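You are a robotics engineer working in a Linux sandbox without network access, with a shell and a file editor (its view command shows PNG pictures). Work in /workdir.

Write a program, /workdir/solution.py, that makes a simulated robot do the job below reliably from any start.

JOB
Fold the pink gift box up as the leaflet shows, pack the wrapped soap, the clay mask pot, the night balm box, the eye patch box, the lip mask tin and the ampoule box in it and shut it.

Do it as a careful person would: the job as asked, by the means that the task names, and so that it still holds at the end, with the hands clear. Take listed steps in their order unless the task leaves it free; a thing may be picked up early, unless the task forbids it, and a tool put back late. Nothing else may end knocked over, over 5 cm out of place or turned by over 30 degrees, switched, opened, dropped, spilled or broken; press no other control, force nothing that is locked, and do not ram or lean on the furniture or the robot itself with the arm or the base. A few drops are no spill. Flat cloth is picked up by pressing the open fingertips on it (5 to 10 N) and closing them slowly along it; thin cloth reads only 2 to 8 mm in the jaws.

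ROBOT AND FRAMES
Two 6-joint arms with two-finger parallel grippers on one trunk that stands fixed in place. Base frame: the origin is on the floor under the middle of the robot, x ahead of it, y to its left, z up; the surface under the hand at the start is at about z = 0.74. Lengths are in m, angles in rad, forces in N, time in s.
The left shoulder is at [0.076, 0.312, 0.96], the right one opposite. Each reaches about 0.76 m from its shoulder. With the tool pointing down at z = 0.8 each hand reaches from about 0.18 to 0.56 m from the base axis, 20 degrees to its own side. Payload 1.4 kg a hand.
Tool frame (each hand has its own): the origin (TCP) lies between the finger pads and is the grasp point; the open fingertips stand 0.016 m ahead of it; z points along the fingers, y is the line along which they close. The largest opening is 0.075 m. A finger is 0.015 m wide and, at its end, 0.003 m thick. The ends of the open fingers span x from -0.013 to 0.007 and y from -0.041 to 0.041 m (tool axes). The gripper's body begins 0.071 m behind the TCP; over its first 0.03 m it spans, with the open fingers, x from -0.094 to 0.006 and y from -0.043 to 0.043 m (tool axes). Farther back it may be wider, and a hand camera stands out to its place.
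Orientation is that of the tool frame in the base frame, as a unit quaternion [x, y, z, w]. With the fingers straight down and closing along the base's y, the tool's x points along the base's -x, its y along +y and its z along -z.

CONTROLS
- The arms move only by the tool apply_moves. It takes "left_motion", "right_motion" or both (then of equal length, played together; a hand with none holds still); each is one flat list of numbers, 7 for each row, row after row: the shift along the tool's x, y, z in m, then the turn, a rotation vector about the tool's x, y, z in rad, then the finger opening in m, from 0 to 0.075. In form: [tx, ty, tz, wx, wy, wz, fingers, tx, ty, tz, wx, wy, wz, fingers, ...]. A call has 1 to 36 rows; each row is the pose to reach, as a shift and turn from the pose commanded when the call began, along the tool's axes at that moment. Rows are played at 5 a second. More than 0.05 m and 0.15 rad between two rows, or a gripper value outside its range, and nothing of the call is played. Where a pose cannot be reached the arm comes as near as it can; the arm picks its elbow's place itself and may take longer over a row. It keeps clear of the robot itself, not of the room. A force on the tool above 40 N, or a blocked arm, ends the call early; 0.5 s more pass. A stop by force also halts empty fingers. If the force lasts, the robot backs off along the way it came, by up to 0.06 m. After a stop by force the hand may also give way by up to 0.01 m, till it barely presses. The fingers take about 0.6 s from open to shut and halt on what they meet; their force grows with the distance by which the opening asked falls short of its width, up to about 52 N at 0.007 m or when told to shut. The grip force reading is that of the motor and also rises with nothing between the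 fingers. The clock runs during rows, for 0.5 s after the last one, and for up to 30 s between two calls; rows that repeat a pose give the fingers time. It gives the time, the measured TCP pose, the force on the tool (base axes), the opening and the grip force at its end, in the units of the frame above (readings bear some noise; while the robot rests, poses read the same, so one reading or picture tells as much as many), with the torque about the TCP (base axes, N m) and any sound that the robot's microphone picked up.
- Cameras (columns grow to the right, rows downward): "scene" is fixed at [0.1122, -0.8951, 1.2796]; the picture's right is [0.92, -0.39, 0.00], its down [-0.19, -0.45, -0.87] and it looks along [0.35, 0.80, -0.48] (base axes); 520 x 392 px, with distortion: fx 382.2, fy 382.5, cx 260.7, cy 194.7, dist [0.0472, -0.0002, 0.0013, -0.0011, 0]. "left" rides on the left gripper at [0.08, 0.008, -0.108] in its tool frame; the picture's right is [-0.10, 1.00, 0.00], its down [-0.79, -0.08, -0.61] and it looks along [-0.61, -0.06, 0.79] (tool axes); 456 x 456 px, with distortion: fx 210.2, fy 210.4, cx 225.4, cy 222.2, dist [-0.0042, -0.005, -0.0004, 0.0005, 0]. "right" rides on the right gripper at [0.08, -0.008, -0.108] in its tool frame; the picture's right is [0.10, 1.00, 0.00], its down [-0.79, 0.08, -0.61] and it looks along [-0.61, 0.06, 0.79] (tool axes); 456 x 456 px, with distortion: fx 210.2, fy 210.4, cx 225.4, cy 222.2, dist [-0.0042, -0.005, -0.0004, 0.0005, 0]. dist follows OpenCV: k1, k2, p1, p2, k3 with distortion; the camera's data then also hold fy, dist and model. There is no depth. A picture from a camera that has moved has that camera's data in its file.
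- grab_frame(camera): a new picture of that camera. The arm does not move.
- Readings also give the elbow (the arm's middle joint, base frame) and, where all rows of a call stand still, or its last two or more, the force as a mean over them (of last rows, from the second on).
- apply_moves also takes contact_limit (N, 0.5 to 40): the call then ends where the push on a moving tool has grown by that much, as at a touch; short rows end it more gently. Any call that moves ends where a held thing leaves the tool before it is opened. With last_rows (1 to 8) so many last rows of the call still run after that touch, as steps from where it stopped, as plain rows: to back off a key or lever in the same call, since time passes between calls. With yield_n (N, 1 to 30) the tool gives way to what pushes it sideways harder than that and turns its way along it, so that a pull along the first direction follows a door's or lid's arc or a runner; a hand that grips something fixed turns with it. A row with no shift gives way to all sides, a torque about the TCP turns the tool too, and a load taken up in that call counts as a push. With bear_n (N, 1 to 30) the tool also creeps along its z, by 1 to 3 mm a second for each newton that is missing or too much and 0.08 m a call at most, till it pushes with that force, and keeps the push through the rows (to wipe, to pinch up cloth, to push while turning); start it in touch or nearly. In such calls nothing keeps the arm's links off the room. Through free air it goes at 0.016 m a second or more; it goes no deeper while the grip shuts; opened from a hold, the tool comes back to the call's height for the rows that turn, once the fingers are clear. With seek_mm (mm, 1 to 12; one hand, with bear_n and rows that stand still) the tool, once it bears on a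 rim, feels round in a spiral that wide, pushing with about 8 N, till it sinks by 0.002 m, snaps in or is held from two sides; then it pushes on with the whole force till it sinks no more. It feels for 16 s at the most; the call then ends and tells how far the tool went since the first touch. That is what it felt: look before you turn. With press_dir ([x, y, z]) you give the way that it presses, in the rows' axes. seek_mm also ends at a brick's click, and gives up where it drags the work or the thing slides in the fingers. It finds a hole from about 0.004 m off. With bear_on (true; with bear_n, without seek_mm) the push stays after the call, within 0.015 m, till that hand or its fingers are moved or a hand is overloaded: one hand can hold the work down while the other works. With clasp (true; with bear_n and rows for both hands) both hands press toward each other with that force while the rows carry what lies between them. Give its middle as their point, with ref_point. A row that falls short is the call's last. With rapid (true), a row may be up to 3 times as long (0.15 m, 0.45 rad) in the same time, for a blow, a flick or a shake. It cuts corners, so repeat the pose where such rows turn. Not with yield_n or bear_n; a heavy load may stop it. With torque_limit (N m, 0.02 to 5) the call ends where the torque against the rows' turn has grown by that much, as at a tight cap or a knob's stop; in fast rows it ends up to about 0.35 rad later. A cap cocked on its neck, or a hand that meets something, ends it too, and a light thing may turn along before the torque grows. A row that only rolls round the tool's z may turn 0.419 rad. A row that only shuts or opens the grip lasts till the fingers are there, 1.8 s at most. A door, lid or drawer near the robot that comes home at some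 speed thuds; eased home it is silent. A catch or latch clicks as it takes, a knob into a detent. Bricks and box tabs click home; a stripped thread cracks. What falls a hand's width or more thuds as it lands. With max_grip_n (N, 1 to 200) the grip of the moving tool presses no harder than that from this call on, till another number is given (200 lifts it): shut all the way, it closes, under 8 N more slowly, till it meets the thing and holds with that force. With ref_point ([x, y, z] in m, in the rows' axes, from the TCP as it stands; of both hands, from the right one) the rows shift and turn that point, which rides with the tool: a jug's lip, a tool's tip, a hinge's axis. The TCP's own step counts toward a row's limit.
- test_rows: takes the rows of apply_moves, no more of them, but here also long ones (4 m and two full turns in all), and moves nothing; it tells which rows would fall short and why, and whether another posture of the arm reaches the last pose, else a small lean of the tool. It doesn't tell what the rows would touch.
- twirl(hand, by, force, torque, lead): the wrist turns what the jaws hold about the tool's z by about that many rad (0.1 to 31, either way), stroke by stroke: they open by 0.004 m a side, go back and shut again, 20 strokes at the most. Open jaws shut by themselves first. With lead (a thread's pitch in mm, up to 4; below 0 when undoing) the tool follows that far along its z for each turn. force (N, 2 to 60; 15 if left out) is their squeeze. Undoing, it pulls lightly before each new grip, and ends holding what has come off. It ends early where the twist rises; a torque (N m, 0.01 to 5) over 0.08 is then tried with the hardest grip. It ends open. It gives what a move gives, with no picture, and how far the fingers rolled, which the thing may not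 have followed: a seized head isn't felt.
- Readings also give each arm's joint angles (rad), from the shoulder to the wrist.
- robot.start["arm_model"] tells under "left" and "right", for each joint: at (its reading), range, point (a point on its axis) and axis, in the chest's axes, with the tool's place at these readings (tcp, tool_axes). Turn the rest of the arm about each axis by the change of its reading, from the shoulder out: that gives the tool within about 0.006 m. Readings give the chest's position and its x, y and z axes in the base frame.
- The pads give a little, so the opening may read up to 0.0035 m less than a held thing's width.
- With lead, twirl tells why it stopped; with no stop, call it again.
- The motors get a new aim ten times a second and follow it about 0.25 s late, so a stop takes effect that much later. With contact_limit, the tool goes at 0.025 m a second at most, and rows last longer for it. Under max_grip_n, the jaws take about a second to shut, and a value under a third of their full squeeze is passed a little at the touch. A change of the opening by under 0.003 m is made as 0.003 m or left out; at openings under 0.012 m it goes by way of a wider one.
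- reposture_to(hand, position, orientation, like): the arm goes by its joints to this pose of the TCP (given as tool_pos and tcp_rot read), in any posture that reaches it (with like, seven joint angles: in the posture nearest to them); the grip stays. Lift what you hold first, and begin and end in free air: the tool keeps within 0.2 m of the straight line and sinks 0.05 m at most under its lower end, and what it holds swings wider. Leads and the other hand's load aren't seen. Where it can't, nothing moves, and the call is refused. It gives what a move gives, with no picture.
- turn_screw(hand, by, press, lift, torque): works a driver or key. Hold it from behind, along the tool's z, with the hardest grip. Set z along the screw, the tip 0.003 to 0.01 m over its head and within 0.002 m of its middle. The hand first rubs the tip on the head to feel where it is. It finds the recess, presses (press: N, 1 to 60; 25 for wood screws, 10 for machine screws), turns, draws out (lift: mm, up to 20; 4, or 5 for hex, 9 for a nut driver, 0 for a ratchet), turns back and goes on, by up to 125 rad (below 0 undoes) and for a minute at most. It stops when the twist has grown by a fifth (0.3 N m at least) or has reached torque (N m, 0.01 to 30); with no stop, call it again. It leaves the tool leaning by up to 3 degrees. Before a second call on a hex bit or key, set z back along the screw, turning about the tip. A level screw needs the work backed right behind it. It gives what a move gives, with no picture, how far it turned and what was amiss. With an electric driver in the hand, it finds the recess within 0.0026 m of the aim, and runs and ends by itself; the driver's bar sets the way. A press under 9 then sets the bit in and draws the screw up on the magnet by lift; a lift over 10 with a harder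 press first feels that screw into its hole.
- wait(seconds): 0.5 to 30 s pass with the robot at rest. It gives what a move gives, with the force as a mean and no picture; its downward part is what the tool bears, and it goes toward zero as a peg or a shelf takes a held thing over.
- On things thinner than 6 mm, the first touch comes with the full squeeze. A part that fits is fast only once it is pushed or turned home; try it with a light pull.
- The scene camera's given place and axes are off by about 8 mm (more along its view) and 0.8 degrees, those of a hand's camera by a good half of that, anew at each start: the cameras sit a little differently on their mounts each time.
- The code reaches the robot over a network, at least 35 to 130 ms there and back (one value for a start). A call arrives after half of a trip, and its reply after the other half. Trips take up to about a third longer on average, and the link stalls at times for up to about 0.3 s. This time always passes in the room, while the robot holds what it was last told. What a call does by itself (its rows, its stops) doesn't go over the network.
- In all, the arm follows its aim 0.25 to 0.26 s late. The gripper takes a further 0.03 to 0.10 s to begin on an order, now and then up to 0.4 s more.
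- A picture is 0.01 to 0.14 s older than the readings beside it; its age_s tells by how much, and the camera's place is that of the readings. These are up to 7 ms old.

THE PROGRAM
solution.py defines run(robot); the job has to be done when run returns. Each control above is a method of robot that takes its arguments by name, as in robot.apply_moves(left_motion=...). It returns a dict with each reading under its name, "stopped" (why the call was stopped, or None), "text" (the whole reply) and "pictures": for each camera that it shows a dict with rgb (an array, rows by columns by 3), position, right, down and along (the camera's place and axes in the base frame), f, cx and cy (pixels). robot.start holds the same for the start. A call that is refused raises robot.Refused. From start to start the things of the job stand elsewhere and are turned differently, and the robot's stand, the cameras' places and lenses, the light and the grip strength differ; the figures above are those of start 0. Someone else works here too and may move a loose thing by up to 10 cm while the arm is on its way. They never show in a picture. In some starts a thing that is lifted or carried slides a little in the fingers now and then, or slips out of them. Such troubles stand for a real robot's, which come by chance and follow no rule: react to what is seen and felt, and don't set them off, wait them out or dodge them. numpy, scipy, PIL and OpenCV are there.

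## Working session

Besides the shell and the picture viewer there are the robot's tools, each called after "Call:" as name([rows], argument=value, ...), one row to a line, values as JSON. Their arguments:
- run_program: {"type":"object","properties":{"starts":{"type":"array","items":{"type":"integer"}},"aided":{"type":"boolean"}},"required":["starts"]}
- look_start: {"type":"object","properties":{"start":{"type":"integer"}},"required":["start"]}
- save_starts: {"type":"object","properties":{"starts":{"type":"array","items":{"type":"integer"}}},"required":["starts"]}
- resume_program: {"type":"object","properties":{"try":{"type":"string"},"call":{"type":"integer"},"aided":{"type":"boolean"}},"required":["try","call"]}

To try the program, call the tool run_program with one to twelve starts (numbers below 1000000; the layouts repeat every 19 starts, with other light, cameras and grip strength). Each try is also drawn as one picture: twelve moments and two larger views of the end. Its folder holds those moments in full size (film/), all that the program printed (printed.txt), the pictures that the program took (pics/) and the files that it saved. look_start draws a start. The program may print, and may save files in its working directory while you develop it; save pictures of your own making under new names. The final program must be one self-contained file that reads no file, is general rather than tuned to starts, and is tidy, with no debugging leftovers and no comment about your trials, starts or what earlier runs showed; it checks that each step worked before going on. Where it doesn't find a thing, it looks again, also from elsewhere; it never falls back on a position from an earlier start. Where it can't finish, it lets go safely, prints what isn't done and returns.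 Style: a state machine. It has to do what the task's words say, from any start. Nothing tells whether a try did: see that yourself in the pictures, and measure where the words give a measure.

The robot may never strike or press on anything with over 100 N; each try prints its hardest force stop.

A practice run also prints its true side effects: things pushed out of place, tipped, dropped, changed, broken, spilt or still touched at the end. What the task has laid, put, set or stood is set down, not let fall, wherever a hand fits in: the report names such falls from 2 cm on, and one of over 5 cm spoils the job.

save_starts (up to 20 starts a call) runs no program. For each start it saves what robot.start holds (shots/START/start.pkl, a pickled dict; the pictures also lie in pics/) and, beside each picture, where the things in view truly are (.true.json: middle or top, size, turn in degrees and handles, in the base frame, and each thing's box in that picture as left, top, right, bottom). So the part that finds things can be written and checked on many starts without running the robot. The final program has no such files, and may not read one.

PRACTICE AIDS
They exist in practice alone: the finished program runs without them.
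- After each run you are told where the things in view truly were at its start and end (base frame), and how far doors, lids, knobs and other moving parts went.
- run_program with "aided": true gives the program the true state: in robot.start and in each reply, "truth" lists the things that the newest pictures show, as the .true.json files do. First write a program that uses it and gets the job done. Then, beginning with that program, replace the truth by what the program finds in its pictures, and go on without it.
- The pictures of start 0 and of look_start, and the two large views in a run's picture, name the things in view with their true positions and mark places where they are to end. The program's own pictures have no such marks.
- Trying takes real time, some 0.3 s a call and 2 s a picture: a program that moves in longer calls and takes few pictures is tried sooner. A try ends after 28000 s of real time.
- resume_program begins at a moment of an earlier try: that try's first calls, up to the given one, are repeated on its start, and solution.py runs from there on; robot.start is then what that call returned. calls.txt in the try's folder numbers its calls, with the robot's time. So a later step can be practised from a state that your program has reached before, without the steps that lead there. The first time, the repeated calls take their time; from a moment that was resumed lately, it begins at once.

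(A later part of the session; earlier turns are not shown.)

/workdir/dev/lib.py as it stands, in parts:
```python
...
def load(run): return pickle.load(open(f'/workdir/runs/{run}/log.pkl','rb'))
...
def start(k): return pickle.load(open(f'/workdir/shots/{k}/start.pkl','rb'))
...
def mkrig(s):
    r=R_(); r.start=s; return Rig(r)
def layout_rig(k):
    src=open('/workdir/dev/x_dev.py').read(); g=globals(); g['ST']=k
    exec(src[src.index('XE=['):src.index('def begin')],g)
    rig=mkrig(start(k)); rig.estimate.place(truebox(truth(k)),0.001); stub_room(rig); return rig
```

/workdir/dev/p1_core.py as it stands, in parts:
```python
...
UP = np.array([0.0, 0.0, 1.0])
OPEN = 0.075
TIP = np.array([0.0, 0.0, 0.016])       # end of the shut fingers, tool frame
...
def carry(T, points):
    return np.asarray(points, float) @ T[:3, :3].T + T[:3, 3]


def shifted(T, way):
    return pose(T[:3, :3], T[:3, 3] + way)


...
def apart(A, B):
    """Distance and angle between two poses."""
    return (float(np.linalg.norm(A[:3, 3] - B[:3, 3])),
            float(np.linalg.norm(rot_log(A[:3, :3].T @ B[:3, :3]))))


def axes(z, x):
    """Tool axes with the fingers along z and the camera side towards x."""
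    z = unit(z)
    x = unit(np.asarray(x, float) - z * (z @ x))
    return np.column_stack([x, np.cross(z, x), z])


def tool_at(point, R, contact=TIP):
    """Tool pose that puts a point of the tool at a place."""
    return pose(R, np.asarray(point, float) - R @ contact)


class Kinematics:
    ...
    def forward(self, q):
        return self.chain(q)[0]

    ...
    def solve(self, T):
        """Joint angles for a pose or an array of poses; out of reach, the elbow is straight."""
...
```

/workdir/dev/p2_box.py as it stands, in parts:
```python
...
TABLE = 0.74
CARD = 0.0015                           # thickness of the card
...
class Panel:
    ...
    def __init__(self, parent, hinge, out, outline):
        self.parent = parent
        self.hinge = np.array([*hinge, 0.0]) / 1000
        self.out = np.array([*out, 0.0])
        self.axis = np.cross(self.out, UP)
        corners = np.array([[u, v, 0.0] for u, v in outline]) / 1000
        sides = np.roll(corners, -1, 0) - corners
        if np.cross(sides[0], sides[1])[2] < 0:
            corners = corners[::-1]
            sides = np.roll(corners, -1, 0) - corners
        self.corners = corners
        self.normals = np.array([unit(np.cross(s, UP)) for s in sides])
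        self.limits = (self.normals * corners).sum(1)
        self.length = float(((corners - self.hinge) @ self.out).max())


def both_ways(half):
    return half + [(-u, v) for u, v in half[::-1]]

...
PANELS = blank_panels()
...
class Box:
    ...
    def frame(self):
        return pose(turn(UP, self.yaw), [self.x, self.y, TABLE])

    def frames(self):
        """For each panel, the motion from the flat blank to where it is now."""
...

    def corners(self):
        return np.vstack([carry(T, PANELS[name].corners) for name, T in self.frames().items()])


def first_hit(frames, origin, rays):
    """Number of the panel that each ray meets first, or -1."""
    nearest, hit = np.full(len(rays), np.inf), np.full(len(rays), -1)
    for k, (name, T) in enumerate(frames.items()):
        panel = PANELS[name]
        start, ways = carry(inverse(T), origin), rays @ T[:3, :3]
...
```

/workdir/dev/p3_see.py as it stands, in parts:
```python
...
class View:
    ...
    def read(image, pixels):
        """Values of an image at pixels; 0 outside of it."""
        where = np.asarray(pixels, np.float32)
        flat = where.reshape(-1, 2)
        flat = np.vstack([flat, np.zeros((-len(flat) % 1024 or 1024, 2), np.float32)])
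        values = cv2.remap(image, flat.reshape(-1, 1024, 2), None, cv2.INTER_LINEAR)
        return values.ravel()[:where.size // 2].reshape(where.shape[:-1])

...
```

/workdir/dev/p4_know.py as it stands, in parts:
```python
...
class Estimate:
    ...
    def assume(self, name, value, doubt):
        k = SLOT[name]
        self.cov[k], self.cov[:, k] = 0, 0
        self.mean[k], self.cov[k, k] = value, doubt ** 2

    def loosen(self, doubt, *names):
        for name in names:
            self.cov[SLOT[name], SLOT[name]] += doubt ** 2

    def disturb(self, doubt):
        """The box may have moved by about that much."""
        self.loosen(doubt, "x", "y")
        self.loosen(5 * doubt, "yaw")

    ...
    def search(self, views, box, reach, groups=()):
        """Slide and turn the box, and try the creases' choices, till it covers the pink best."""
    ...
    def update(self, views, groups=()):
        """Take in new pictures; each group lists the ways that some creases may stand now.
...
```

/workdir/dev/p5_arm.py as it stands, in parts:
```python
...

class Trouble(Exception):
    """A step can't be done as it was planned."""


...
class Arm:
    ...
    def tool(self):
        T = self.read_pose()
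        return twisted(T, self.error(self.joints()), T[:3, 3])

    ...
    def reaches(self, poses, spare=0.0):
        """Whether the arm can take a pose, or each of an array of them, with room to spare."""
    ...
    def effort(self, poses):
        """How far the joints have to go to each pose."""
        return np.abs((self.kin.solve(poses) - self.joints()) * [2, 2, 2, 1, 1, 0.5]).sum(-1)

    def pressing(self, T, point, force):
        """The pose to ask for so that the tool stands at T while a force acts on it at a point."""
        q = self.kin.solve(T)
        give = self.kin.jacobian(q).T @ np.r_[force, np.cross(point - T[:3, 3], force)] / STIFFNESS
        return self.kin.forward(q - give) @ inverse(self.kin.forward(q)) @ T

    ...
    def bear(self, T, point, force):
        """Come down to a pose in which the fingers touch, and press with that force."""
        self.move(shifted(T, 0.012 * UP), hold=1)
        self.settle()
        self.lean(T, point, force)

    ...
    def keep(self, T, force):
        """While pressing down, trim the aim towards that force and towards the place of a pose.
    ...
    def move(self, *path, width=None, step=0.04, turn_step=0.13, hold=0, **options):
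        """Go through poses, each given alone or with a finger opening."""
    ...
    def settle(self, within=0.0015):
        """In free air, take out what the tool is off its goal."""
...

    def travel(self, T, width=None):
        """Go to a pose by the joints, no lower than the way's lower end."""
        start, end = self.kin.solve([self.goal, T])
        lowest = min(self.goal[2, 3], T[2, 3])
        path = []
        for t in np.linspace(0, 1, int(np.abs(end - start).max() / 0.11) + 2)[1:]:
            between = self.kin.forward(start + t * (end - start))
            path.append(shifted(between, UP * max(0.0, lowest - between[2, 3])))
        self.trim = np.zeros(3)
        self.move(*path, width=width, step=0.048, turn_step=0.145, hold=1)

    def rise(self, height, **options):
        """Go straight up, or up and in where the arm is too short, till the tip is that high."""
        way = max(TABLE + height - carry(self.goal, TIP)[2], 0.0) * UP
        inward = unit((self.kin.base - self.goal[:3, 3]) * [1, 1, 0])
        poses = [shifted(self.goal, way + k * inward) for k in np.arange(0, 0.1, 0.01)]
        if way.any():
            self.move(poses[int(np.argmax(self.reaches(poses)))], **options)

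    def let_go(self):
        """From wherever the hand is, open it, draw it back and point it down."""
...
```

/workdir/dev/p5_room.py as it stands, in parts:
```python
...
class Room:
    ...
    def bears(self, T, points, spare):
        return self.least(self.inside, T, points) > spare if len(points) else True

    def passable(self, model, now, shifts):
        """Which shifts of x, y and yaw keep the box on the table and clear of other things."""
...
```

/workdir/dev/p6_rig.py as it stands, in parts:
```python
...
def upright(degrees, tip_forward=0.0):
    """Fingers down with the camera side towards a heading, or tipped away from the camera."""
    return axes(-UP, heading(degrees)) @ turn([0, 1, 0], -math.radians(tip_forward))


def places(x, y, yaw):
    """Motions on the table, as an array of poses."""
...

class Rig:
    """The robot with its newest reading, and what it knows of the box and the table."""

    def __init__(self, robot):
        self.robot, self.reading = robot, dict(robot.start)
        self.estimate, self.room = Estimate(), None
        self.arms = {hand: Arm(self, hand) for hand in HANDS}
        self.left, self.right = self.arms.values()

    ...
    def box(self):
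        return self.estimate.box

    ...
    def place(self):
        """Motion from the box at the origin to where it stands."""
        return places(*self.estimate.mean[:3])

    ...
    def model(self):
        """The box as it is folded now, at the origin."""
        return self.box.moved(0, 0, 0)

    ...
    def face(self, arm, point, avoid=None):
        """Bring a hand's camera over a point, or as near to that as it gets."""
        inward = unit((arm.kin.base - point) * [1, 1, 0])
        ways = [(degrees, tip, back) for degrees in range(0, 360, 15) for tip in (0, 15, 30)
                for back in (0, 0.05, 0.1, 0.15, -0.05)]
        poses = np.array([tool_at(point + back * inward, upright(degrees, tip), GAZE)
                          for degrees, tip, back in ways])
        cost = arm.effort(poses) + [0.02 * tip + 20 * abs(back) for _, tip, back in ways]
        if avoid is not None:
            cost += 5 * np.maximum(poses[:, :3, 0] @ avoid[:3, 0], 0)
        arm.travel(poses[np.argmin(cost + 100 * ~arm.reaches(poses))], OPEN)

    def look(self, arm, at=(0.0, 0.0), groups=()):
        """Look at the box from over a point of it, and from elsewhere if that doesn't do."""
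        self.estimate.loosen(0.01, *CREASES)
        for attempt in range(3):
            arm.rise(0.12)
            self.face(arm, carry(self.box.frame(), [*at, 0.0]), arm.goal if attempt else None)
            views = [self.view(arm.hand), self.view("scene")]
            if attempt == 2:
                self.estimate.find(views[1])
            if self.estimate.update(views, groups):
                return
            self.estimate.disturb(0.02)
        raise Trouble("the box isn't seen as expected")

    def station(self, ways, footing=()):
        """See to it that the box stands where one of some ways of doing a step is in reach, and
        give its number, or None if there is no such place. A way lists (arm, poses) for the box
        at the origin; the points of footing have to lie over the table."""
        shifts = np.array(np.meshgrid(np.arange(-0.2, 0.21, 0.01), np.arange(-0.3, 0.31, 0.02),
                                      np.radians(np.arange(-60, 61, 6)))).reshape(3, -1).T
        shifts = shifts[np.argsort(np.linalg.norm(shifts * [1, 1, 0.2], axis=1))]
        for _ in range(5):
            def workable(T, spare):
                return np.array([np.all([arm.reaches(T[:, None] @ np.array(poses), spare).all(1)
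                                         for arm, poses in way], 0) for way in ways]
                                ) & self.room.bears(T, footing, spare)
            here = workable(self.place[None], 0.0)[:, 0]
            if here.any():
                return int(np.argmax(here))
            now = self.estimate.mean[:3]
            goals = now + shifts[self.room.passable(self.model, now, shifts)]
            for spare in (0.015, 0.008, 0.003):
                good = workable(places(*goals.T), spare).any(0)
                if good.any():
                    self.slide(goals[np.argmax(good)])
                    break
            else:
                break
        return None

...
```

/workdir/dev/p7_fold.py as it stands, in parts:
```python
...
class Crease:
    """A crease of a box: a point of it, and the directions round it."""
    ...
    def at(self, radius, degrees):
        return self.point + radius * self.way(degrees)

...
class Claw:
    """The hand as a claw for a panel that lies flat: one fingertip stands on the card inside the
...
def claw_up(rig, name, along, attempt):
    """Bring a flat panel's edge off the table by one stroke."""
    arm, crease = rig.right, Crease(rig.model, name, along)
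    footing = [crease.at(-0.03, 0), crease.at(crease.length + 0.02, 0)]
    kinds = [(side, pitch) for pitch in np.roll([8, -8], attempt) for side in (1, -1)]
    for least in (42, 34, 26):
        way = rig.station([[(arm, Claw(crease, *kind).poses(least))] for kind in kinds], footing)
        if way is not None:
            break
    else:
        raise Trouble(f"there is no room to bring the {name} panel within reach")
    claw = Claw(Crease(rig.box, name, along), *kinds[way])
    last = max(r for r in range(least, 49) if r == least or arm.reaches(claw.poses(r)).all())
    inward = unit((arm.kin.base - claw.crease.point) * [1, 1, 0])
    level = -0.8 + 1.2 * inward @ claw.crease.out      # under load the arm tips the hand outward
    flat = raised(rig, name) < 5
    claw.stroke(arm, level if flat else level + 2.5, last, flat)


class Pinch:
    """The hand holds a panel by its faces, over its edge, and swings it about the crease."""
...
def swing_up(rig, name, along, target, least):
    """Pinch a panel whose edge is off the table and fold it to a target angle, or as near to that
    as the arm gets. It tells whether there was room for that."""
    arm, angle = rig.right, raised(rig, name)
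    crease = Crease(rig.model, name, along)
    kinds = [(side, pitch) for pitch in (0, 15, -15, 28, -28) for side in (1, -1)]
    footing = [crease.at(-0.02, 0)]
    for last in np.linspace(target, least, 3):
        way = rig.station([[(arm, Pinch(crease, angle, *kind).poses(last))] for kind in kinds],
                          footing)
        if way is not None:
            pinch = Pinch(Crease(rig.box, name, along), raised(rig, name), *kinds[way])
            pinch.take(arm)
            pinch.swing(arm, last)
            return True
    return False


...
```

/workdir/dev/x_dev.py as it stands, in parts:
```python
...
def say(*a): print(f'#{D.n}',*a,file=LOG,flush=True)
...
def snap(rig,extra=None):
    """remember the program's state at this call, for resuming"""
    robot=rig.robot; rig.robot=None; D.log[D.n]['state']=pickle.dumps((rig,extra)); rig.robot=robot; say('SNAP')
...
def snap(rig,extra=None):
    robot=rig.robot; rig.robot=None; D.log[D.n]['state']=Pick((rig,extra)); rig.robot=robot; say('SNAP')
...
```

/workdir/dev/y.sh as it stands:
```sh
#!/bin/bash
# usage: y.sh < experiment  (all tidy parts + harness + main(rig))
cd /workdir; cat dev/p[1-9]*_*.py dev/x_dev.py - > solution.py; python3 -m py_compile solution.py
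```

Call:
run_program(starts=[0], aided=true)

```text
start 0: the program ran to its end; ended at 27 s after 172 calls; force stops 0; side effects: none; picture: runs/033_start0/film.png
truly, at the start (base frame, m): pink gift box middle [0.423, -0.202, 0.741], turned -176.0 degrees; wrapped soap middle [0.517, 0.177, 0.755], turned -103.0 degrees; pink gift box inside top [0.423, -0.203, 0.742], turned -176.0 degrees; clay mask pot middle [0.505, 0.088, 0.755], turned -86.0 degrees; night balm box middle [0.585, 0.077, 0.755], turned -104.0 degrees; eye patch box middle [0.438, 0.188, 0.754], turned -94.0 degrees; lip mask tin middle [0.426, 0.099, 0.753], turned -107.0 degrees; ampoule box middle [0.597, 0.166, 0.753], turned -95.0 degrees; pink gift box right front ear middle [0.294, -0.11, 0.741], turned to -0.0 degrees (shut 90.0, open 0.0); pink gift box inner wall middle [0.411, -0.045, 0.741], turned to -0.0 degrees (shut 90.0, open 0.0); pink gift box wall top middle [0.414, -0.073, 0.741], turned to -0.0 degrees (shut 90.0, open 0.0); pink gift box front wall middle [0.416, -0.101, 0.741], turned to -0.0 degrees (shut 90.0, open 0.0); pink gift box right side middle [0.301, -0.211, 0.741], turned to 0.0 degrees (shut 90.0, open 0.0); pink gift box right back ear middle [0.309, -0.31, 0.741], turned to 0.0 degrees (shut 90.0, open 0.0); pink gift box left front ear middle [0.537, -0.092, 0.741], turned to -0.0 degrees (shut 90.0, open 0.0); pink gift box back wall middle [0.43, -0.302, 0.741], turned to -0.0 degrees (shut 90.0, open 0.0)
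truly, at the end (base frame, m): pink gift box middle [0.423, -0.202, 0.741], turned -176.0 degrees; wrapped soap middle [0.517, 0.177, 0.755], turned -103.0 degrees; pink gift box inside top [0.423, -0.203, 0.742], turned -176.0 degrees; clay mask pot middle [0.505, 0.088, 0.755], turned -86.0 degrees; night balm box middle [0.585, 0.077, 0.755], turned -104.0 degrees; eye patch box middle [0.438, 0.188, 0.754], turned -94.0 degrees; lip mask tin middle [0.426, 0.099, 0.753], turned -107.0 degrees; ampoule box middle [0.597, 0.166, 0.753], turned -95.0 degrees; pink gift box right side middle [0.301, -0.211, 0.741], turned to 0.0 degrees (shut 90.0, open 0.0); pink gift box right back ear middle [0.309, -0.31, 0.741], turned to 0.0 degrees (shut 90.0, open 0.0); pink gift box back wall middle [0.43, -0.302, 0.741], turned to -0.0 degrees (shut 90.0, open 0.0); pink gift box right front ear middle [0.294, -0.11, 0.741], turned to -0.0 degrees (shut 90.0, open 0.0); pink gift box front wall middle [0.416, -0.101, 0.741], turned to -0.0 degrees (shut 90.0, open 0.0); pink gift box inner wall middle [0.411, -0.045, 0.741], turned to -0.0 degrees (shut 90.0, open 0.0); pink gift box wall top middle [0.414, -0.073, 0.741], turned to -0.0 degrees (shut 90.0, open 0.0); pink gift box right lid wing middle [0.325, -0.411, 0.741], turned to 0.0 degrees (shut 90.0, open 0.0)
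truly, parts that move: pink gift box right front ear turns from 90 (shut) to 0 (open) degrees: -0 at the start, -0 to -0 on the way, -0 at the end; pink gift box inner wall turns from 90 (shut) to 0 (open) degrees: -0 at the start, -0 to -0 on the way, -0 at the end; pink gift box wall top turns from 90 (shut) to 0 (open) degrees: -0 at the start, -0 to -0 on the way, -0 at the end; pink gift box front wall turns from 90 (shut) to 0 (open) degrees: -0 at the start, -0 to -0 on the way, -0 at the end; pink gift box right side turns from 90 (shut) to 0 (open) degrees: 0 at the start, 0 to 0 on the way, 0 at the end; pink gift box right back ear turns from 90 (shut) to 0 (open) degrees: 0 at the start, 0 to 0 on the way, 0 at the end; pink gift box left front ear turns from 90 (shut) to 0 (open) degrees: -0 at the start, -0 to -0 on the way, -0 at the end; pink gift box back wall turns from 90 (shut) to 0 (open) degrees: -0 at the start, -0 to -0 on the way, -0 at the end
```

```bash
cd /workdir; cat runs/033_start0/log.txt | cut -c1-900; python3 - <<'E'
import pickle,re,collections
A=pickle.load(open('runs/033_start0/avoid.pkl','rb'))
c=collections.Counter(re.sub(r'[\d.]+','N',a[4])[:230] for a in A)
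for k,v in c.most_common(8): print(v,k)
E
```

```text
#1   travel l tip [329  80 102] err [-1  0  2] w 74.9 g 0 F [0 0 2] [423 -202 0 y4 t0] 
#2   travel r tip [ 356 -220  100] err [-4  0  0] w 74.9 g 0 F [5 1 0] [423 -202 0 y4 t0] 
#2 right hand would fall short: row 36 (row 36: the arm would meet the other arm; short by 0.007 m and 0.0 rad; another posture of the arm reaches the last pose)
#2 every row is in reach
#2 right hand would fall short: row 26, 27, 28, 29, 30, 31, 32, 33, 34, 35, 36 (row 26: the arm would meet the other arm; short by 0.004 m and 0.0 rad; another posture of the arm reaches the last pose)
36 every row is in reach
11 right hand would fall short: row N, N, N, N, N (row N: the arm would meet the other arm; short by N m and N rad; another posture of the arm reaches the last pose)
8 right hand would fall short: row N, N, N (row N: the arm would meet the other arm; short by N m and N rad; another posture of the arm reaches the last pose)
7 right hand would fall short: row N, N, N, N, N, N, N, N (row N: the arm would meet the other arm; short by N m and N rad; another posture of the arm reaches the last pose)
6 right hand would fall short: row N, N, N, N, N, N, N, N, N (row N: the arm would meet the other arm; short by N m and N rad; another posture of the arm reaches the last pose)
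6 right hand would fall short: row N, N, N, N, N, N, N, N, N, N, N, N, N, N, N (row N: the arm would meet the other arm; short by N m and N rad; another posture of the arm reaches the last pose)
6 right hand would fall short: row N, N, N, N, N, N, N, N, N, N, N, N, N, N (row N: the arm would meet the other arm; short by N m and N rad; another posture of the arm reaches the last pose)
6 right hand would fall short: row N, N, N, N, N, N, N, N, N, N, N, N, N (row N: the arm would meet the other arm; short by N m and N rad; another posture of the arm reaches the last pose)
```

```bash
cd /workdir; cat > dev/t10.py <<'E'
exec(open('/workdir/dev/lib.py').read())
import re
A=pickle.load(open('/workdir/runs/033_start0/avoid.pkl','rb'))
data=[]
for TL,TR,wl,wr,t in A:
    if 'every row' in t: data.append((TL,TR,wl,wr,36)); continue
    m=re.search(r'\(row (\d+): ([^;]*); short by ([\d.]+)',t)
    if 'meet the other' in m.group(2): data.append((TL,TR,wl,wr,int(m.group(1))-1))
ds=np.linspace(0.26,0.044,37)
d=np.array([ds[x[4]] for x in data]); print(len(d),np.percentile(d,[0,10,25,50,75,90,100]))
for wl in (0,OPEN):
  for wr in (0,OPEN): print(wl,wr,np.percentile([ds[x[4]] for x in data if x[2]==wl and x[3]==wr],[10,50,90]))
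pickle.dump(data,open('/workdir/v/avoid.pkl','wb'))
E
python3 dev/t10.py
```

```text
164 [0.044 0.044 0.054 0.092 0.134 0.17  0.26 ]
0 0 [0.044 0.074 0.164]
0 0.075 [0.044 0.104 0.168]
0.075 0 [0.045 0.092 0.18 ]
0.075 0.075 [0.044 0.098 0.176]
```

```bash
cd /workdir; cat > dev/t11.py <<'E'
exec(open('/workdir/dev/lib.py').read())
from scipy.optimize import least_squares
data=pickle.load(open('/workdir/v/avoid.pkl','rb')); rig=mkrig(start(0)); L,R=rig.left,rig.right
print('wrist',R.kin.wrist,'links',R.kin.links)
# spheres in the tool frame: (x,y,z,r), mirrored in y; plus one on the wrist link
def pts(arm,T,w,S):
    out=[];r=[]
    for k,(x,y,z,rad) in enumerate(S):
        yy=y+(w/2 if k<2 else 0)
        for s in ((1,-1) if yy>1e-4 or k<2 else (1,)): out.append([x,s*yy,z]); r.append(rad)
    return carry(T,out),np.array(r)
def gap(TL,TR,wl,wr,S):
    a,ra=pts(L,TL,wl,S); b,rb=pts(R,TR,wr,S)
    G=np.linalg.norm(a[:,None]-b[None],axis=2)-ra[:,None]-rb[None]
    return G.min(),np.unravel_index(G.argmin(),G.shape)
S0=np.array([[0,0.002,0.005,0.012],[-0.015,0.005,-0.04,0.025],[-0.043,0.03,-0.085,0.04],[0.08,0,-0.115,0.035],[0.03,0,-0.11,0.025],[-0.043,0,-0.13,0.045],[-0.043,0,-0.19,0.05]])
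free=np.ones_like(S0,bool); free[3:,1]=False
def res(p):
    S=S0.copy(); S[free]=p; o=[]
    for TL,TR,wl,wr,k in data:
        g=gap(TL,TR[min(k,35)],wl,wr,S)[0]+0.006*(k<36)
        o.append(min(g,0) if k==36 else max(g,0) if k==0 else g)
    return np.r_[np.array(o)/0.005,(p-S0[free])/0.015]
f=least_squares(res,S0[free],loss='soft_l1'); S=S0.copy(); S[free]=f.x; print(S)
r=res(f.x)[:len(data)]*5; print(np.percentile(r,[0,2,10,25,50,75,90,98,100]))
for i in np.argsort(-r)[:12]:
    TL,TR,wl,wr,k=data[i]; print(round(r[i]),k,gap(TL,TR[min(k,35)],wl,wr,S)[1],'wrists',np.linalg.norm(carry(TL,L.kin.wrist)-carry(TR[min(k,35)],R.kin.wrist)).round(3),np.degrees(L.kin.solve(TL)[3:]).round(),np.degrees(R.kin.solve(TR[min(k,35)])[3:]).round())
E
python3 dev/t11.py
```

```text
wrist [-0.044  0.    -0.166] links [ 0.264+0.j     0.06 +0.245j -0.074+0.j   ]
[[ 0.002  0.004 -0.002  0.009]
 [-0.007  0.011 -0.043  0.015]
 [-0.06   0.018 -0.087  0.019]
 [ 0.084  0.    -0.107  0.009]
 [ 0.021  0.    -0.085  0.02 ]
 [-0.04   0.    -0.137  0.036]
 [-0.05   0.    -0.174  0.065]]
[-32.01  -20.877  -7.421  -3.755   0.      3.978  10.42   18.616  36.665]
37 16 (np.int64(9), np.int64(9)) wrists 0.162 [21. 89. 81.] [ 17. 103. -23.]
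24 31 (np.int64(9), np.int64(9)) wrists 0.145 [17. 88. 84.] [ -3. 105. -11.]
24 30 (np.int64(9), np.int64(9)) wrists 0.143 [51. 90. 34.] [25. 96. 89.]
19 28 (np.int64(9), np.int64(9)) wrists 0.139 [43. 90. 20.] [24. 94. 90.]
19 0 (np.int64(9), np.int64(9)) wrists 0.154 [44. 89. 34.] [ 27.  90. -87.]
17 13 (np.int64(9), np.int64(9)) wrists 0.148 [ 37.  90. -12.] [ -8.  91. -77.]
15 16 (np.int64(9), np.int64(9)) wrists 0.145 [29. 90.  3.] [ -8.  93. -86.]
15 3 (np.int64(9), np.int64(9)) wrists 0.145 [40. 80. 48.] [  8. 104.  -9.]
14 17 (np.int64(5), np.int64(6)) wrists 0.146 [ 50.  90. -22.] [ 6. 83. 45.]
14 19 (np.int64(9), np.int64(9)) wrists 0.142 [32. 90.  9.] [ 11. 106.   8.]
13 15 (np.int64(9), np.int64(9)) wrists 0.142 [53. 90. 29.] [ 33.  86. -80.]
12 10 (np.int64(9), np.int64(9)) wrists 0.144 [ 56.  81. -46.] [  5.  90. -77.]
```

```bash
cd /workdir; cat > dev/t12.py <<'E'
exec(open('/workdir/dev/t11.py').read().split('S0=')[0])
for zw,rw in ((-0.185,0.08),(-0.2,0.08),(-0.21,0.075),(-0.19,0.075),(-0.22,0.07)):
    S=np.array([[0,0.004,0.0,0.012],[-0.01,0.01,-0.04,0.02],[-0.045,0.018,-0.088,0.035],[0.03,0,-0.09,0.02],[0.08,0,-0.108,0.015],[-0.043,0,-0.135,0.045],[-0.044,0,zw,rw]])
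    r=np.array([gap(TL,TR[min(k,35)],wl,wr,S)[0]+0.006 for TL,TR,wl,wr,k in data if k<36])*1000
    print(zw,rw,np.percentile(r,[0,10,25,50,75,90,95,98,100]).round())
E
python3 dev/t12.py
```

```text
wrist [-0.044  0.    -0.166] links [ 0.264+0.j     0.06 +0.245j -0.074+0.j   ]
-0.185 0.08 [-62. -31. -27. -20. -14.  -9.  -7.  -0.  10.]
-0.2 0.08 [-64. -29. -23. -17. -11.  -6.  -0.   7.  11.]
-0.21 0.075 [-55. -21. -16.  -9.  -1.   6.   9.  20.  22.]
-0.19 0.075 [-53. -22. -17. -12.  -5.   1.   4.  12.  21.]
-0.22 0.07 [-46. -17. -11.  -2.   8.  15.  18.  27.  35.]
```

```bash
cd /workdir
python3 - <<'E'
import re
p='/workdir/dev/p2_box.py'; s=open(p).read()
s=s.replace('''        self.length = float(((corners - self.hinge) @ self.out).max())
''','''        self.length = float(((corners - self.hinge) @ self.out).max())
        rim = np.vstack([np.linspace(a, a + side, int(np.linalg.norm(side) / 0.005) + 2)
                         for a, side in zip(corners, sides)])
        self.rim = rim[(rim - self.hinge) @ self.out > 0.003] if parent else rim[:0]
''')
s=s.replace('''    def corners(self):
        return np.vstack([carry(T, PANELS[name].corners) for name, T in self.frames().items()])
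''','''    def corners(self):
        return np.vstack([carry(T, PANELS[name].corners) for name, T in self.frames().items()])

    def rims(self, *without):
        """Points on the edges of the panels that stand off the table."""
        points = np.vstack([carry(T, PANELS[name].rim) for name, T in self.frames().items()
                            if name not in without])
        return points[points[:, 2] > TABLE + 0.008]
''')
open(p,'w').write(s)
p='/workdir/dev/p5_arm.py'; s=open(p).read()
s=s.replace('''

class Trouble(Exception):''','''BALLS = np.array([[0.0, 0.03, 0.0, 0.02], [0.0, -0.03, 0.0, 0.02], [-0.01, 0.04, -0.04, 0.025],
                  [-0.01, -0.04, -0.04, 0.025], [-0.045, 0.018, -0.088, 0.035],
                  [-0.045, -0.018, -0.088, 0.035], [0.03, 0.0, -0.09, 0.02],
                  [0.08, 0.0, -0.108, 0.015], [-0.043, 0.0, -0.135, 0.045],
                  [-0.044, 0.0, -0.19, 0.078]])     # middles and radii of balls that cover a hand


def hands_apart(first, second):
    """The least gap between a hand at some poses and the other hand at some others."""
    a, b = (np.asarray(poses)[..., None, :3, :3] @ BALLS[:, :3, None]
            + np.asarray(poses)[..., None, :3, 3:] for poses in (first, second))
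    between = np.linalg.norm(a[..., :, None, :, None, :, 0] - b[..., None, :, None, :, :, 0], axis=-1)
    return (between - BALLS[:, 3] - BALLS[:, 3:]).min((-4, -3, -2, -1))


def touches(poses, width, points, margin):
    """Whether a hand at any of some poses comes that near to any of some points."""
    poses = np.reshape(poses, (-1, 4, 4))
    x, y, z = np.moveaxis((points - poses[:, None, :3, 3]) @ poses[:, :3, :3], -1, 0)
    back, aside = TIP[2] - z, np.abs(y) - width / 2
    finger = ((back > -margin) & (x < 0.007 + margin) & (x > -0.004 - 0.9 * back - 1.3 * margin)
              & (x > -0.06 - margin) & (aside > -margin)
              & (aside < np.interp(back, [0, 0.03, 0.066], [0.003, 0.006, 0.021]) + margin))
    body = (back > 0.08 - margin) & (np.abs(x) < 0.095 + margin) & (np.abs(y) < 0.055 + margin)
    return bool((finger | body).any())


class Trouble(Exception):''')
open(p,'w').write(s)
p='/workdir/dev/p6_rig.py'; s=open(p).read()
i=s.index('    def station(')
s=s[:i]+'''    def holds(self, points, arms=None):
        """The ways to press on the box with open fingertips at one of some points of it."""
        rims, found = self.model.rims(), []
        for (u, v), degrees, tip in itertools.product(points, range(0, 360, 15), (0, 15, 30)):
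            point = np.array([u, v, TABLE + CARD])
            T = tool_at(point, upright(degrees, tip))
            if not touches([T, shifted(T, 0.02 * UP), shifted(T, 0.04 * UP)], OPEN, rims, 0.009):
                found += [Way(arm, [T, shifted(T, 0.08 * UP)], 0.1 * tip + 30 * abs(u), point=point)
                          for arm in arms or self.arms.values()]
        return found

    def station(self, ways, holds=None, footing=()):
        """See to it that the box stands where one of some ways of doing a step is in reach,
        together with one of some ways of holding it, and with the points of footing over the
        table. It gives the best of them, or None if there is no such place."""
        if holds is None:
            holds, fits = [Way(None, [])], np.ones((len(ways), 1), bool)
        else:
            held = np.array([hold.poses[:1] for hold in holds])
            fits = np.array([(hands_apart(way.poses, held) > 0)
                             & [hold.arm is not way.arm for hold in holds] for way in ways])
        fits = fits.astype(np.float32)

        def workable(T, spare):
            first, second = (np.array([way.reached(T, spare) for way in kind]).T
                             for kind in (ways, holds))
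            return first, second, (((first @ fits) * second).any(1)
                                   & self.room.bears(T, footing, spare))
        shifts = np.array(np.meshgrid(np.arange(-0.21, 0.22, 0.015), np.arange(-0.3, 0.31, 0.03),
                                      np.radians(np.arange(-64, 65, 8)))).reshape(3, -1).T
        shifts = shifts[np.argsort(np.linalg.norm(shifts * [1, 1, 0.2], axis=1))]
        for _ in range(4):
            for spare in (0.008, 0.0):
                first, second, good = workable(self.place[None], spare)
                if good[0]:
                    cost = np.add.outer(*[[way.price(self.place) for way in kind]
                                          for kind in (ways, holds)])
                    best = np.argmin(np.where(fits * first.T * second, cost, np.inf))
                    return ways[best // len(holds)], holds[best % len(holds)]
            now = self.estimate.mean[:3]
            goals = now + shifts[self.room.passable(self.model, now, shifts)]
            batches = itertools.product((0.018, 0.01), np.array_split(goals, len(goals) // 300 + 1))
            for spare, batch in batches:
                good = workable(places(*batch.T), spare)[2]
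                if good.any():
                    self.slide(batch[np.argmax(good)])
                    break
            else:
                break
        return None, None

    def clear_for(self, arm, poses):
        """Take the other hand out of the way of one that is to go to some poses."""
        other = self.left if arm is self.right else self.right
        path = arm.route(poses[0])[::2] + list(poses)
        if hands_apart(path, [other.goal]) < 0.04:
            other.rise(0.12)
            other.travel(other.berth, OPEN)

    def reach(self, arm, T, width=OPEN):
        """Bring a hand to a pose over the box."""
        arm.rise(0.1)
        self.clear_for(arm, [T])
        arm.travel(T, width)

    def pin(self, hold, work=None, force=16.0):
        """Press on the box; the hand that is to work makes room first."""
        arm, (T, over) = hold.arm, self.place @ hold.poses
        self.reach(arm, over)
        arm.bear(T, carry(self.place, hold.point), force)

    def slide(self, goal):
        """Move the box with two fingertips pressed on its floor."""
        now = self.estimate.mean[:3].copy()
        count = int(np.linalg.norm((goal - now) * [1, 1, 0.2]) / 0.012) + 2
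        path = places(*np.linspace(now, goal, count).T)
        holds = [hold for hold in self.holds([(0, 0), (-0.04, 0), (0.04, 0)])
                 if hold.reached(path, 0.0).all()]
        if not holds:
            raise Trouble("the box's floor is out of reach")
        hold = min(holds, key=lambda hold: hold.price(path[0]) + 3 * (hold.arm is self.left))
        arm, point, T = hold.arm, hold.point, hold.poses[0]
        self.clear_for(arm, path[[0, count // 2, -1]] @ hold.poses[1])
        self.pin(hold, force=10.0)
        drag = -5 * (goal - now) * [1, 1, 0] / max(np.linalg.norm((goal - now)[:2]), 0.01)
        for part in np.array_split(path, count // 8 + 1):
            arm.move(*[arm.pressing(P @ T, carry(P, point), 10 * UP + drag) for P in part])
            arm.keep(part[-1] @ T, 10)
        for _ in range(3):
            if apart(path[-1] @ T, arm.tool())[0] > 0.006:
                arm.move(hold=1)
                arm.keep(path[-1] @ T, 10)
        arm.lift_off()
        self.estimate.mean[:3] = goal
        self.estimate.disturb(0.01)
        self.look(arm)
'''
s=s.replace('''class Rig:''','''class Way:
    """A way of doing a step: the arm, its farthest poses for the box at the origin, what speaks
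    against it, and whatever else the step needs to know."""

    def __init__(self, arm, poses, cost=0.0, **details):
        self.arm, self.poses, self.cost = arm, np.array(poses), cost
        self.__dict__.update(details)

    def reached(self, T, spare):
        """For each of some places of the box, whether the arm reaches all of the poses."""
        good = np.ones(len(T), bool)
        for target in self.poses:
            good[good] = self.arm.reaches(T[good] @ target, spare)
        return good

    def price(self, T):
        return self.cost + (0.3 * self.arm.effort(T @ self.poses[0]) if self.arm else 0.0)


class Rig:''')
s=s.replace('''        arm.travel(poses[np.argmin(cost + 100 * ~arm.reaches(poses))], OPEN)''','''        self.reach(arm, poses[np.argmin(cost + 100 * ~arm.reaches(poses))])''')
s=s.replace('''            arm.rise(0.12)
            self.face''','''            self.face''')
open(p,'w').write(s)
p='/workdir/dev/p5_arm.py'; s=open(p).read()
a=s.index('    def travel('); b=s.index('    def rise(')
s=s[:a]+'''    def route(self, T):
        """The way to a pose by the joints, no lower than its lower end where that can be."""
        start, end = self.kin.solve([self.goal, T])
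        lowest, path = min(self.goal[2, 3], T[2, 3]), []
        for t in np.linspace(0, 1, int(np.abs(end - start).max() / 0.11) + 2)[1:]:
            between = self.kin.forward(start + t * (end - start))
            raised = shifted(between, UP * max(0.0, lowest - between[2, 3]))
            path.append(raised if self.reaches(raised) else between)
        return path

    def travel(self, T, width=None):
        self.trim = np.zeros(3)
        self.move(*self.route(T), width=width, step=0.048, turn_step=0.145, hold=1)

    @property
    def berth(self):
        """Where the hand waits, over its own base."""
        side = np.sign(self.kin.base[1])
        return tool_at([0.26, 0.38 * side, TABLE + 0.2], axes(-UP, [-1.0, 0.0, 0.0]))

    def lift_off(self):
        """Stop pressing down, without dragging what is under the fingers."""
        here = self.tool()
        self.trim = np.zeros(3)
        self.move(shifted(here, 0.003 * UP), shifted(here, 0.015 * UP), step=0.008)

'''+s[b:]
open(p,'w').write(s)
p='/workdir/dev/p7_fold.py'; s=open(p).read()
s=s.replace('''        way = rig.station([[(arm, Claw(crease, *kind).poses(least))] for kind in kinds], footing)
        if way is not None:''','''        way, _ = rig.station([Way(arm, Claw(crease, *kind).poses(least), 10 * k, kind=kind)
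                              for k, kind in enumerate(kinds)], footing=footing)
        if way:''').replace("claw = Claw(Crease(rig.box, name, along), *kinds[way])","claw = Claw(Crease(rig.box, name, along), *way.kind)")
s=s.replace('''        way = rig.station([[(arm, Pinch(crease, angle, *kind).poses(last))] for kind in kinds],
                          footing)
        if way is not None:
            pinch = Pinch(Crease(rig.box, name, along), raised(rig, name), *kinds[way])''','''        way, _ = rig.station([Way(arm, Pinch(crease, angle, *kind).poses(last), 0.3 * abs(kind[1]),
                                  kind=kind) for kind in kinds], footing=footing)
        if way:
            pinch = Pinch(Crease(rig.box, name, along), raised(rig, name), *way.kind)''')
open(p,'w').write(s)
open('/workdir/dev/p8_wall.py','w').write('''

# ---------------------------------------------------------------- the ears and the front wall

GRIPS = [(u, v) for v in (-0.2, -0.14, -0.04, 0.04, 0.09) for u in (-0.04, 0.0, 0.04)]


def ear_path(model, name, R, last):
    """Poses of shut fingers that come down outside an ear and push it round its crease."""
    crease, angle = Crease(model, name), math.degrees(model.folds[name])
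    low = -0.006 * crease.axis * np.sign(crease.axis[2])

    def behind(degrees, gap):
        return tool_at(crease.at(0.037, degrees) - gap * crease.way(degrees + 90) + low, R)
    rims = model.rims()
    for gap in np.arange(0.012, 0.05, 0.004):
        first = behind(angle, gap)
        first[2, 3] = max(first[2, 3], TABLE + 0.032)
        if not touches([shifted(first, k * UP) for k in (0, 0.012, 0.024, 0.036)], 0, rims, 0.007):
            return [shifted(first, 0.07 * UP), first] + [
                behind(degrees, 0.005) for degrees in np.linspace(angle + 10, last, 12)]
    return None


def fold_ear(rig, name):
    """One hand holds the box down while the other pushes an ear in."""
    inward, ways = 270 if "front" in name else 90, []
    for off, (about, tip) in itertools.product((0, 20, -20, 40, -40),
                                               ((0, 0), (0, -15), (0, 15), (180, 25), (180, 35))):
        R = upright(inward + about + off, tip)
        path = ear_path(rig.model, name, R, 150)
        if path:
            ways += [Way(arm, [path[k] for k in (0, 1, 7, -1)], 0.05 * abs(off), R=R, path=path)
                     for arm in rig.arms.values()]
    way, hold = rig.station(ways, rig.holds(GRIPS), [[0, 0, 0]])
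    if not way:
        raise Trouble(f"there is no room to reach the {name}")
    arm, (over, first, *push) = way.arm, rig.place @ np.array(way.path)
    rig.pin(hold)
    arm.rise(0.1)
    arm.travel(over, 0)
    arm.move(first, step=0.02, hold=1)
    arm.settle(0.003)
    arm.move(*push, hold=1)
    arm.settle(0.003)
    arm.move(hold=5)
    arm.move(*push[-2:6:-1], shifted(push[6], 0.07 * UP), step=0.025)
    hold.arm.lift_off()
    hold.arm.rise(0.1)
    rig.estimate.disturb(0.005)
    side = name.split()[0]
    rig.estimate.loosen(0.1, side)
    rig.look(arm, (0.04 * PANELS[side].out[0], 0.06 * PANELS[name].out[1]),
             [[{name: a} for a in np.radians(np.arange(0, 120, 4))]])
''')
E
cat > dev/t13.py <<'E'
exec(open('/workdir/dev/lib.py').read())
class Stop(Exception): pass
def slide(self,g): print('   slide',(g-self.estimate.mean[:3])*[1000,1000,57.3],'->',g*[1,1,57.3]); self.estimate.mean[:3]=g
Rig.slide=slide
def pin(self,hold,**k):
    import inspect; w=inspect.stack()[1].frame.f_locals['way']
    print('   pin',hold.arm.hand,hold.point[:2],'work',w.arm.hand,w.R[:,0].round(2),w.R[:,2].round(2)); raise Stop
Rig.pin=pin
for k in map(int,sys.argv[1:]):
    rig=layout_rig(k); print('layout',k,rig.estimate.mean[:3]*[1,1,57.3])
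    for n in ('near','far','near wing','far wing','flap','inner'): rig.estimate.assume(n,np.radians(70),0.01)
    for n in ('near back ear','far back ear','far front ear','near front ear'):
        t=time.time(); print(' ',n)
        try: fold_ear(rig,n)
        except Stop: rig.estimate.assume(n,np.radians(78),0.01)
        except Trouble as e: print('  ',e)
        print('   t',round(time.time()-t,1))
E
python3 dev/t13.py 0 8
```

```text
layout 0 [ 0.423 -0.202  4.   ]
  near back ear
   pin left [-0.04  0.09] work right [0.   0.97 0.26] [ 0.    0.26 -0.97]
   t 1.2
  far back ear
   pin left [-0.04  0.09] work right [0. 1. 0.] [ 0.  0. -1.]
   t 1.0
  far front ear
   slide [-15.     -0.      8.001] -> [ 0.408 -0.202 12.001]
   pin right [ 0.   -0.04] work left [ 0.    0.82 -0.57] [-0.   -0.57 -0.82]
   t 1.5
  near front ear
   pin right [ 0.   -0.04] work left [ 0.    0.91 -0.42] [-0.   -0.42 -0.91]
   t 0.7
layout 8 [  0.49   -0.119 -23.002]
  near back ear
   slide [-0.    -0.     8.001] -> [  0.49   -0.119 -15.001]
   pin left [-0.04  0.09] work right [-0.34  0.94  0.  ] [ 0.  0. -1.]
   t 1.9
  far back ear
   pin left [-0.04  0.09] work right [0.   0.97 0.26] [ 0.    0.26 -0.97]
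   t 0.8
  far front ear
   slide [-60.     30.     16.001] -> [ 0.43  -0.089  1.   ]
   pin right [ 0.   -0.04] work left [-0.28  0.77 -0.57] [ 0.2  -0.54 -0.82]
   t 1.5
  near front ear
   pin right [ 0.   -0.04] work left [ 0.    0.91 -0.42] [-0.   -0.42 -0.91]
   t 0.7
```

```bash
cd /workdir; tail -3 runs/032_start0/calls.txt | cut -c1-200; head -3 runs/032_start0/calls.txt | cut -c1-200
dev/y.sh <<'E'
RESUME=('032_start0',440)
def main(rig,extra):
    for n in ('near back ear','far back ear','far front ear','near front ear'):
        say('FOLD',n)
        try: fold_ear(rig,n)
        except Trouble as e:
            say('TROUBLE',e)
            for a in rig.arms.values(): a.let_go()
        snap(rig,n)
E
```

```text
438 641.6 s apply_moves
439 641.7 s grab_frame
440 641.9 s grab_frame
1 2.5 s apply_moves
2 2.7 s grab_frame
3 2.8 s grab_frame
```

Call:
resume_program(try="032_start0", call=440, aided=true)

```text
start 0: the program ran to its end; ended at 764 s after 73 calls; force stops 1, the hardest at 50 N; side effects: none; picture: runs/034_start0/film.png
truly, at the start (base frame, m): pink gift box middle [0.423, -0.202, 0.741], turned -176.0 degrees; wrapped soap middle [0.517, 0.177, 0.755], turned -103.0 degrees; pink gift box inside top [0.423, -0.203, 0.742], turned -176.0 degrees; clay mask pot middle [0.505, 0.088, 0.755], turned -86.0 degrees; night balm box middle [0.585, 0.077, 0.755], turned -104.0 degrees; eye patch box middle [0.438, 0.188, 0.754], turned -94.0 degrees; lip mask tin middle [0.426, 0.099, 0.753], turned -107.0 degrees; ampoule box middle [0.597, 0.166, 0.753], turned -95.0 degrees; pink gift box right front ear middle [0.294, -0.11, 0.741], turned to -0.0 degrees (shut 90.0, open 0.0); pink gift box inner wall middle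 [0.411, -0.045, 0.741], turned to -0.0 degrees (shut 90.0, open 0.0); pink gift box wall top middle [0.414, -0.073, 0.741], turned to -0.0 degrees (shut 90.0, open 0.0); pink gift box front wall middle [0.416, -0.101, 0.741], turned to -0.0 degrees (shut 90.0, open 0.0); pink gift box right side middle [0.301, -0.211, 0.741], turned to 0.0 degrees (shut 90.0, open 0.0); pink gift box right back ear middle [0.309, -0.31, 0.741], turned to 0.0 degrees (shut 90.0, open 0.0); pink gift box left front ear middle [0.537, -0.092, 0.741], turned to -0.0 degrees (shut 90.0, open 0.0); pink gift box back wall middle [0.43, -0.302, 0.741], turned to -0.0 degrees (shut 90.0, open 0.0)
truly, at the end (base frame, m): pink gift box middle [0.342, -0.247, 0.741], turned -162.0 degrees; wrapped soap middle [0.517, 0.177, 0.755], turned -103.0 degrees; pink gift box inside top [0.343, -0.248, 0.742], turned -162.0 degrees; clay mask pot middle [0.505, 0.088, 0.755], turned -86.0 degrees; night balm box middle [0.585, 0.077, 0.755], turned -104.0 degrees; eye patch box middle [0.438, 0.188, 0.754], turned -94.0 degrees; lip mask tin middle [0.426, 0.099, 0.753], turned -107.0 degrees; ampoule box middle [0.597, 0.166, 0.753], turned -95.0 degrees; pink gift box inner wall middle [0.298, -0.112, 0.764], turned to 64.9 degrees (shut 90.0, open 0.0); pink gift box wall top middle [0.302, -0.125, 0.741], turned to 0.9 degrees (shut 90.0, open 0.0); pink gift box front wall middle [0.311, -0.151, 0.741], turned to 0.0 degrees (shut 90.0, open 0.0); pink gift box right front ear middle [0.208, -0.185, 0.764], turned to -0.1 degrees (shut 90.0, open 0.0); pink gift box left front ear middle [0.41, -0.118, 0.765], turned to -1.3 degrees (shut 90.0, open 0.0); pink gift box right side middle [0.239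, -0.281, 0.764], turned to 61.3 degrees (shut 90.0, open 0.0); pink gift box left side middle [0.441, -0.215, 0.766], turned to 72.9 degrees (shut 90.0, open 0.0); pink gift box left back ear middle [0.472, -0.31, 0.766], turned to 0.7 degrees (shut 90.0, open 0.0)
truly, parts that move: pink gift box right front ear turns from 90 (shut) to 0 (open) degrees: -0 at the start, -0.1 to -0 on the way, -0.1 at the end; pink gift box inner wall turns from 90 (shut) to 0 (open) degrees: -0 at the start, -0.3 to 127.6 on the way, 64.9 at the end; pink gift box wall top turns from 90 (shut) to 0 (open) degrees: -0 at the start, -0.5 to 13.1 on the way, 0.9 at the end; pink gift box front wall turns from 90 (shut) to 0 (open) degrees: -0 at the start, -0.2 to 0.5 on the way, 0 at the end; pink gift box right side turns from 90 (shut) to 0 (open) degrees: 0 at the start, 0 to 131.6 on the way, 61.3 at the end; pink gift box right back ear turns from 90 (shut) to 0 (open) degrees: 0 at the start, 0 to 147.7 on the way, 80.9 at the end; pink gift box left front ear turns from 90 (shut) to 0 (open) degrees: -0 at the start, -1.4 to 0.2 on the way, -1.3 at the end; pink gift box back wall turns from 90 (shut) to 0 (open) degrees: -0 at the start, -0.2 to 1.4 on the way, -0.1 at the end
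```

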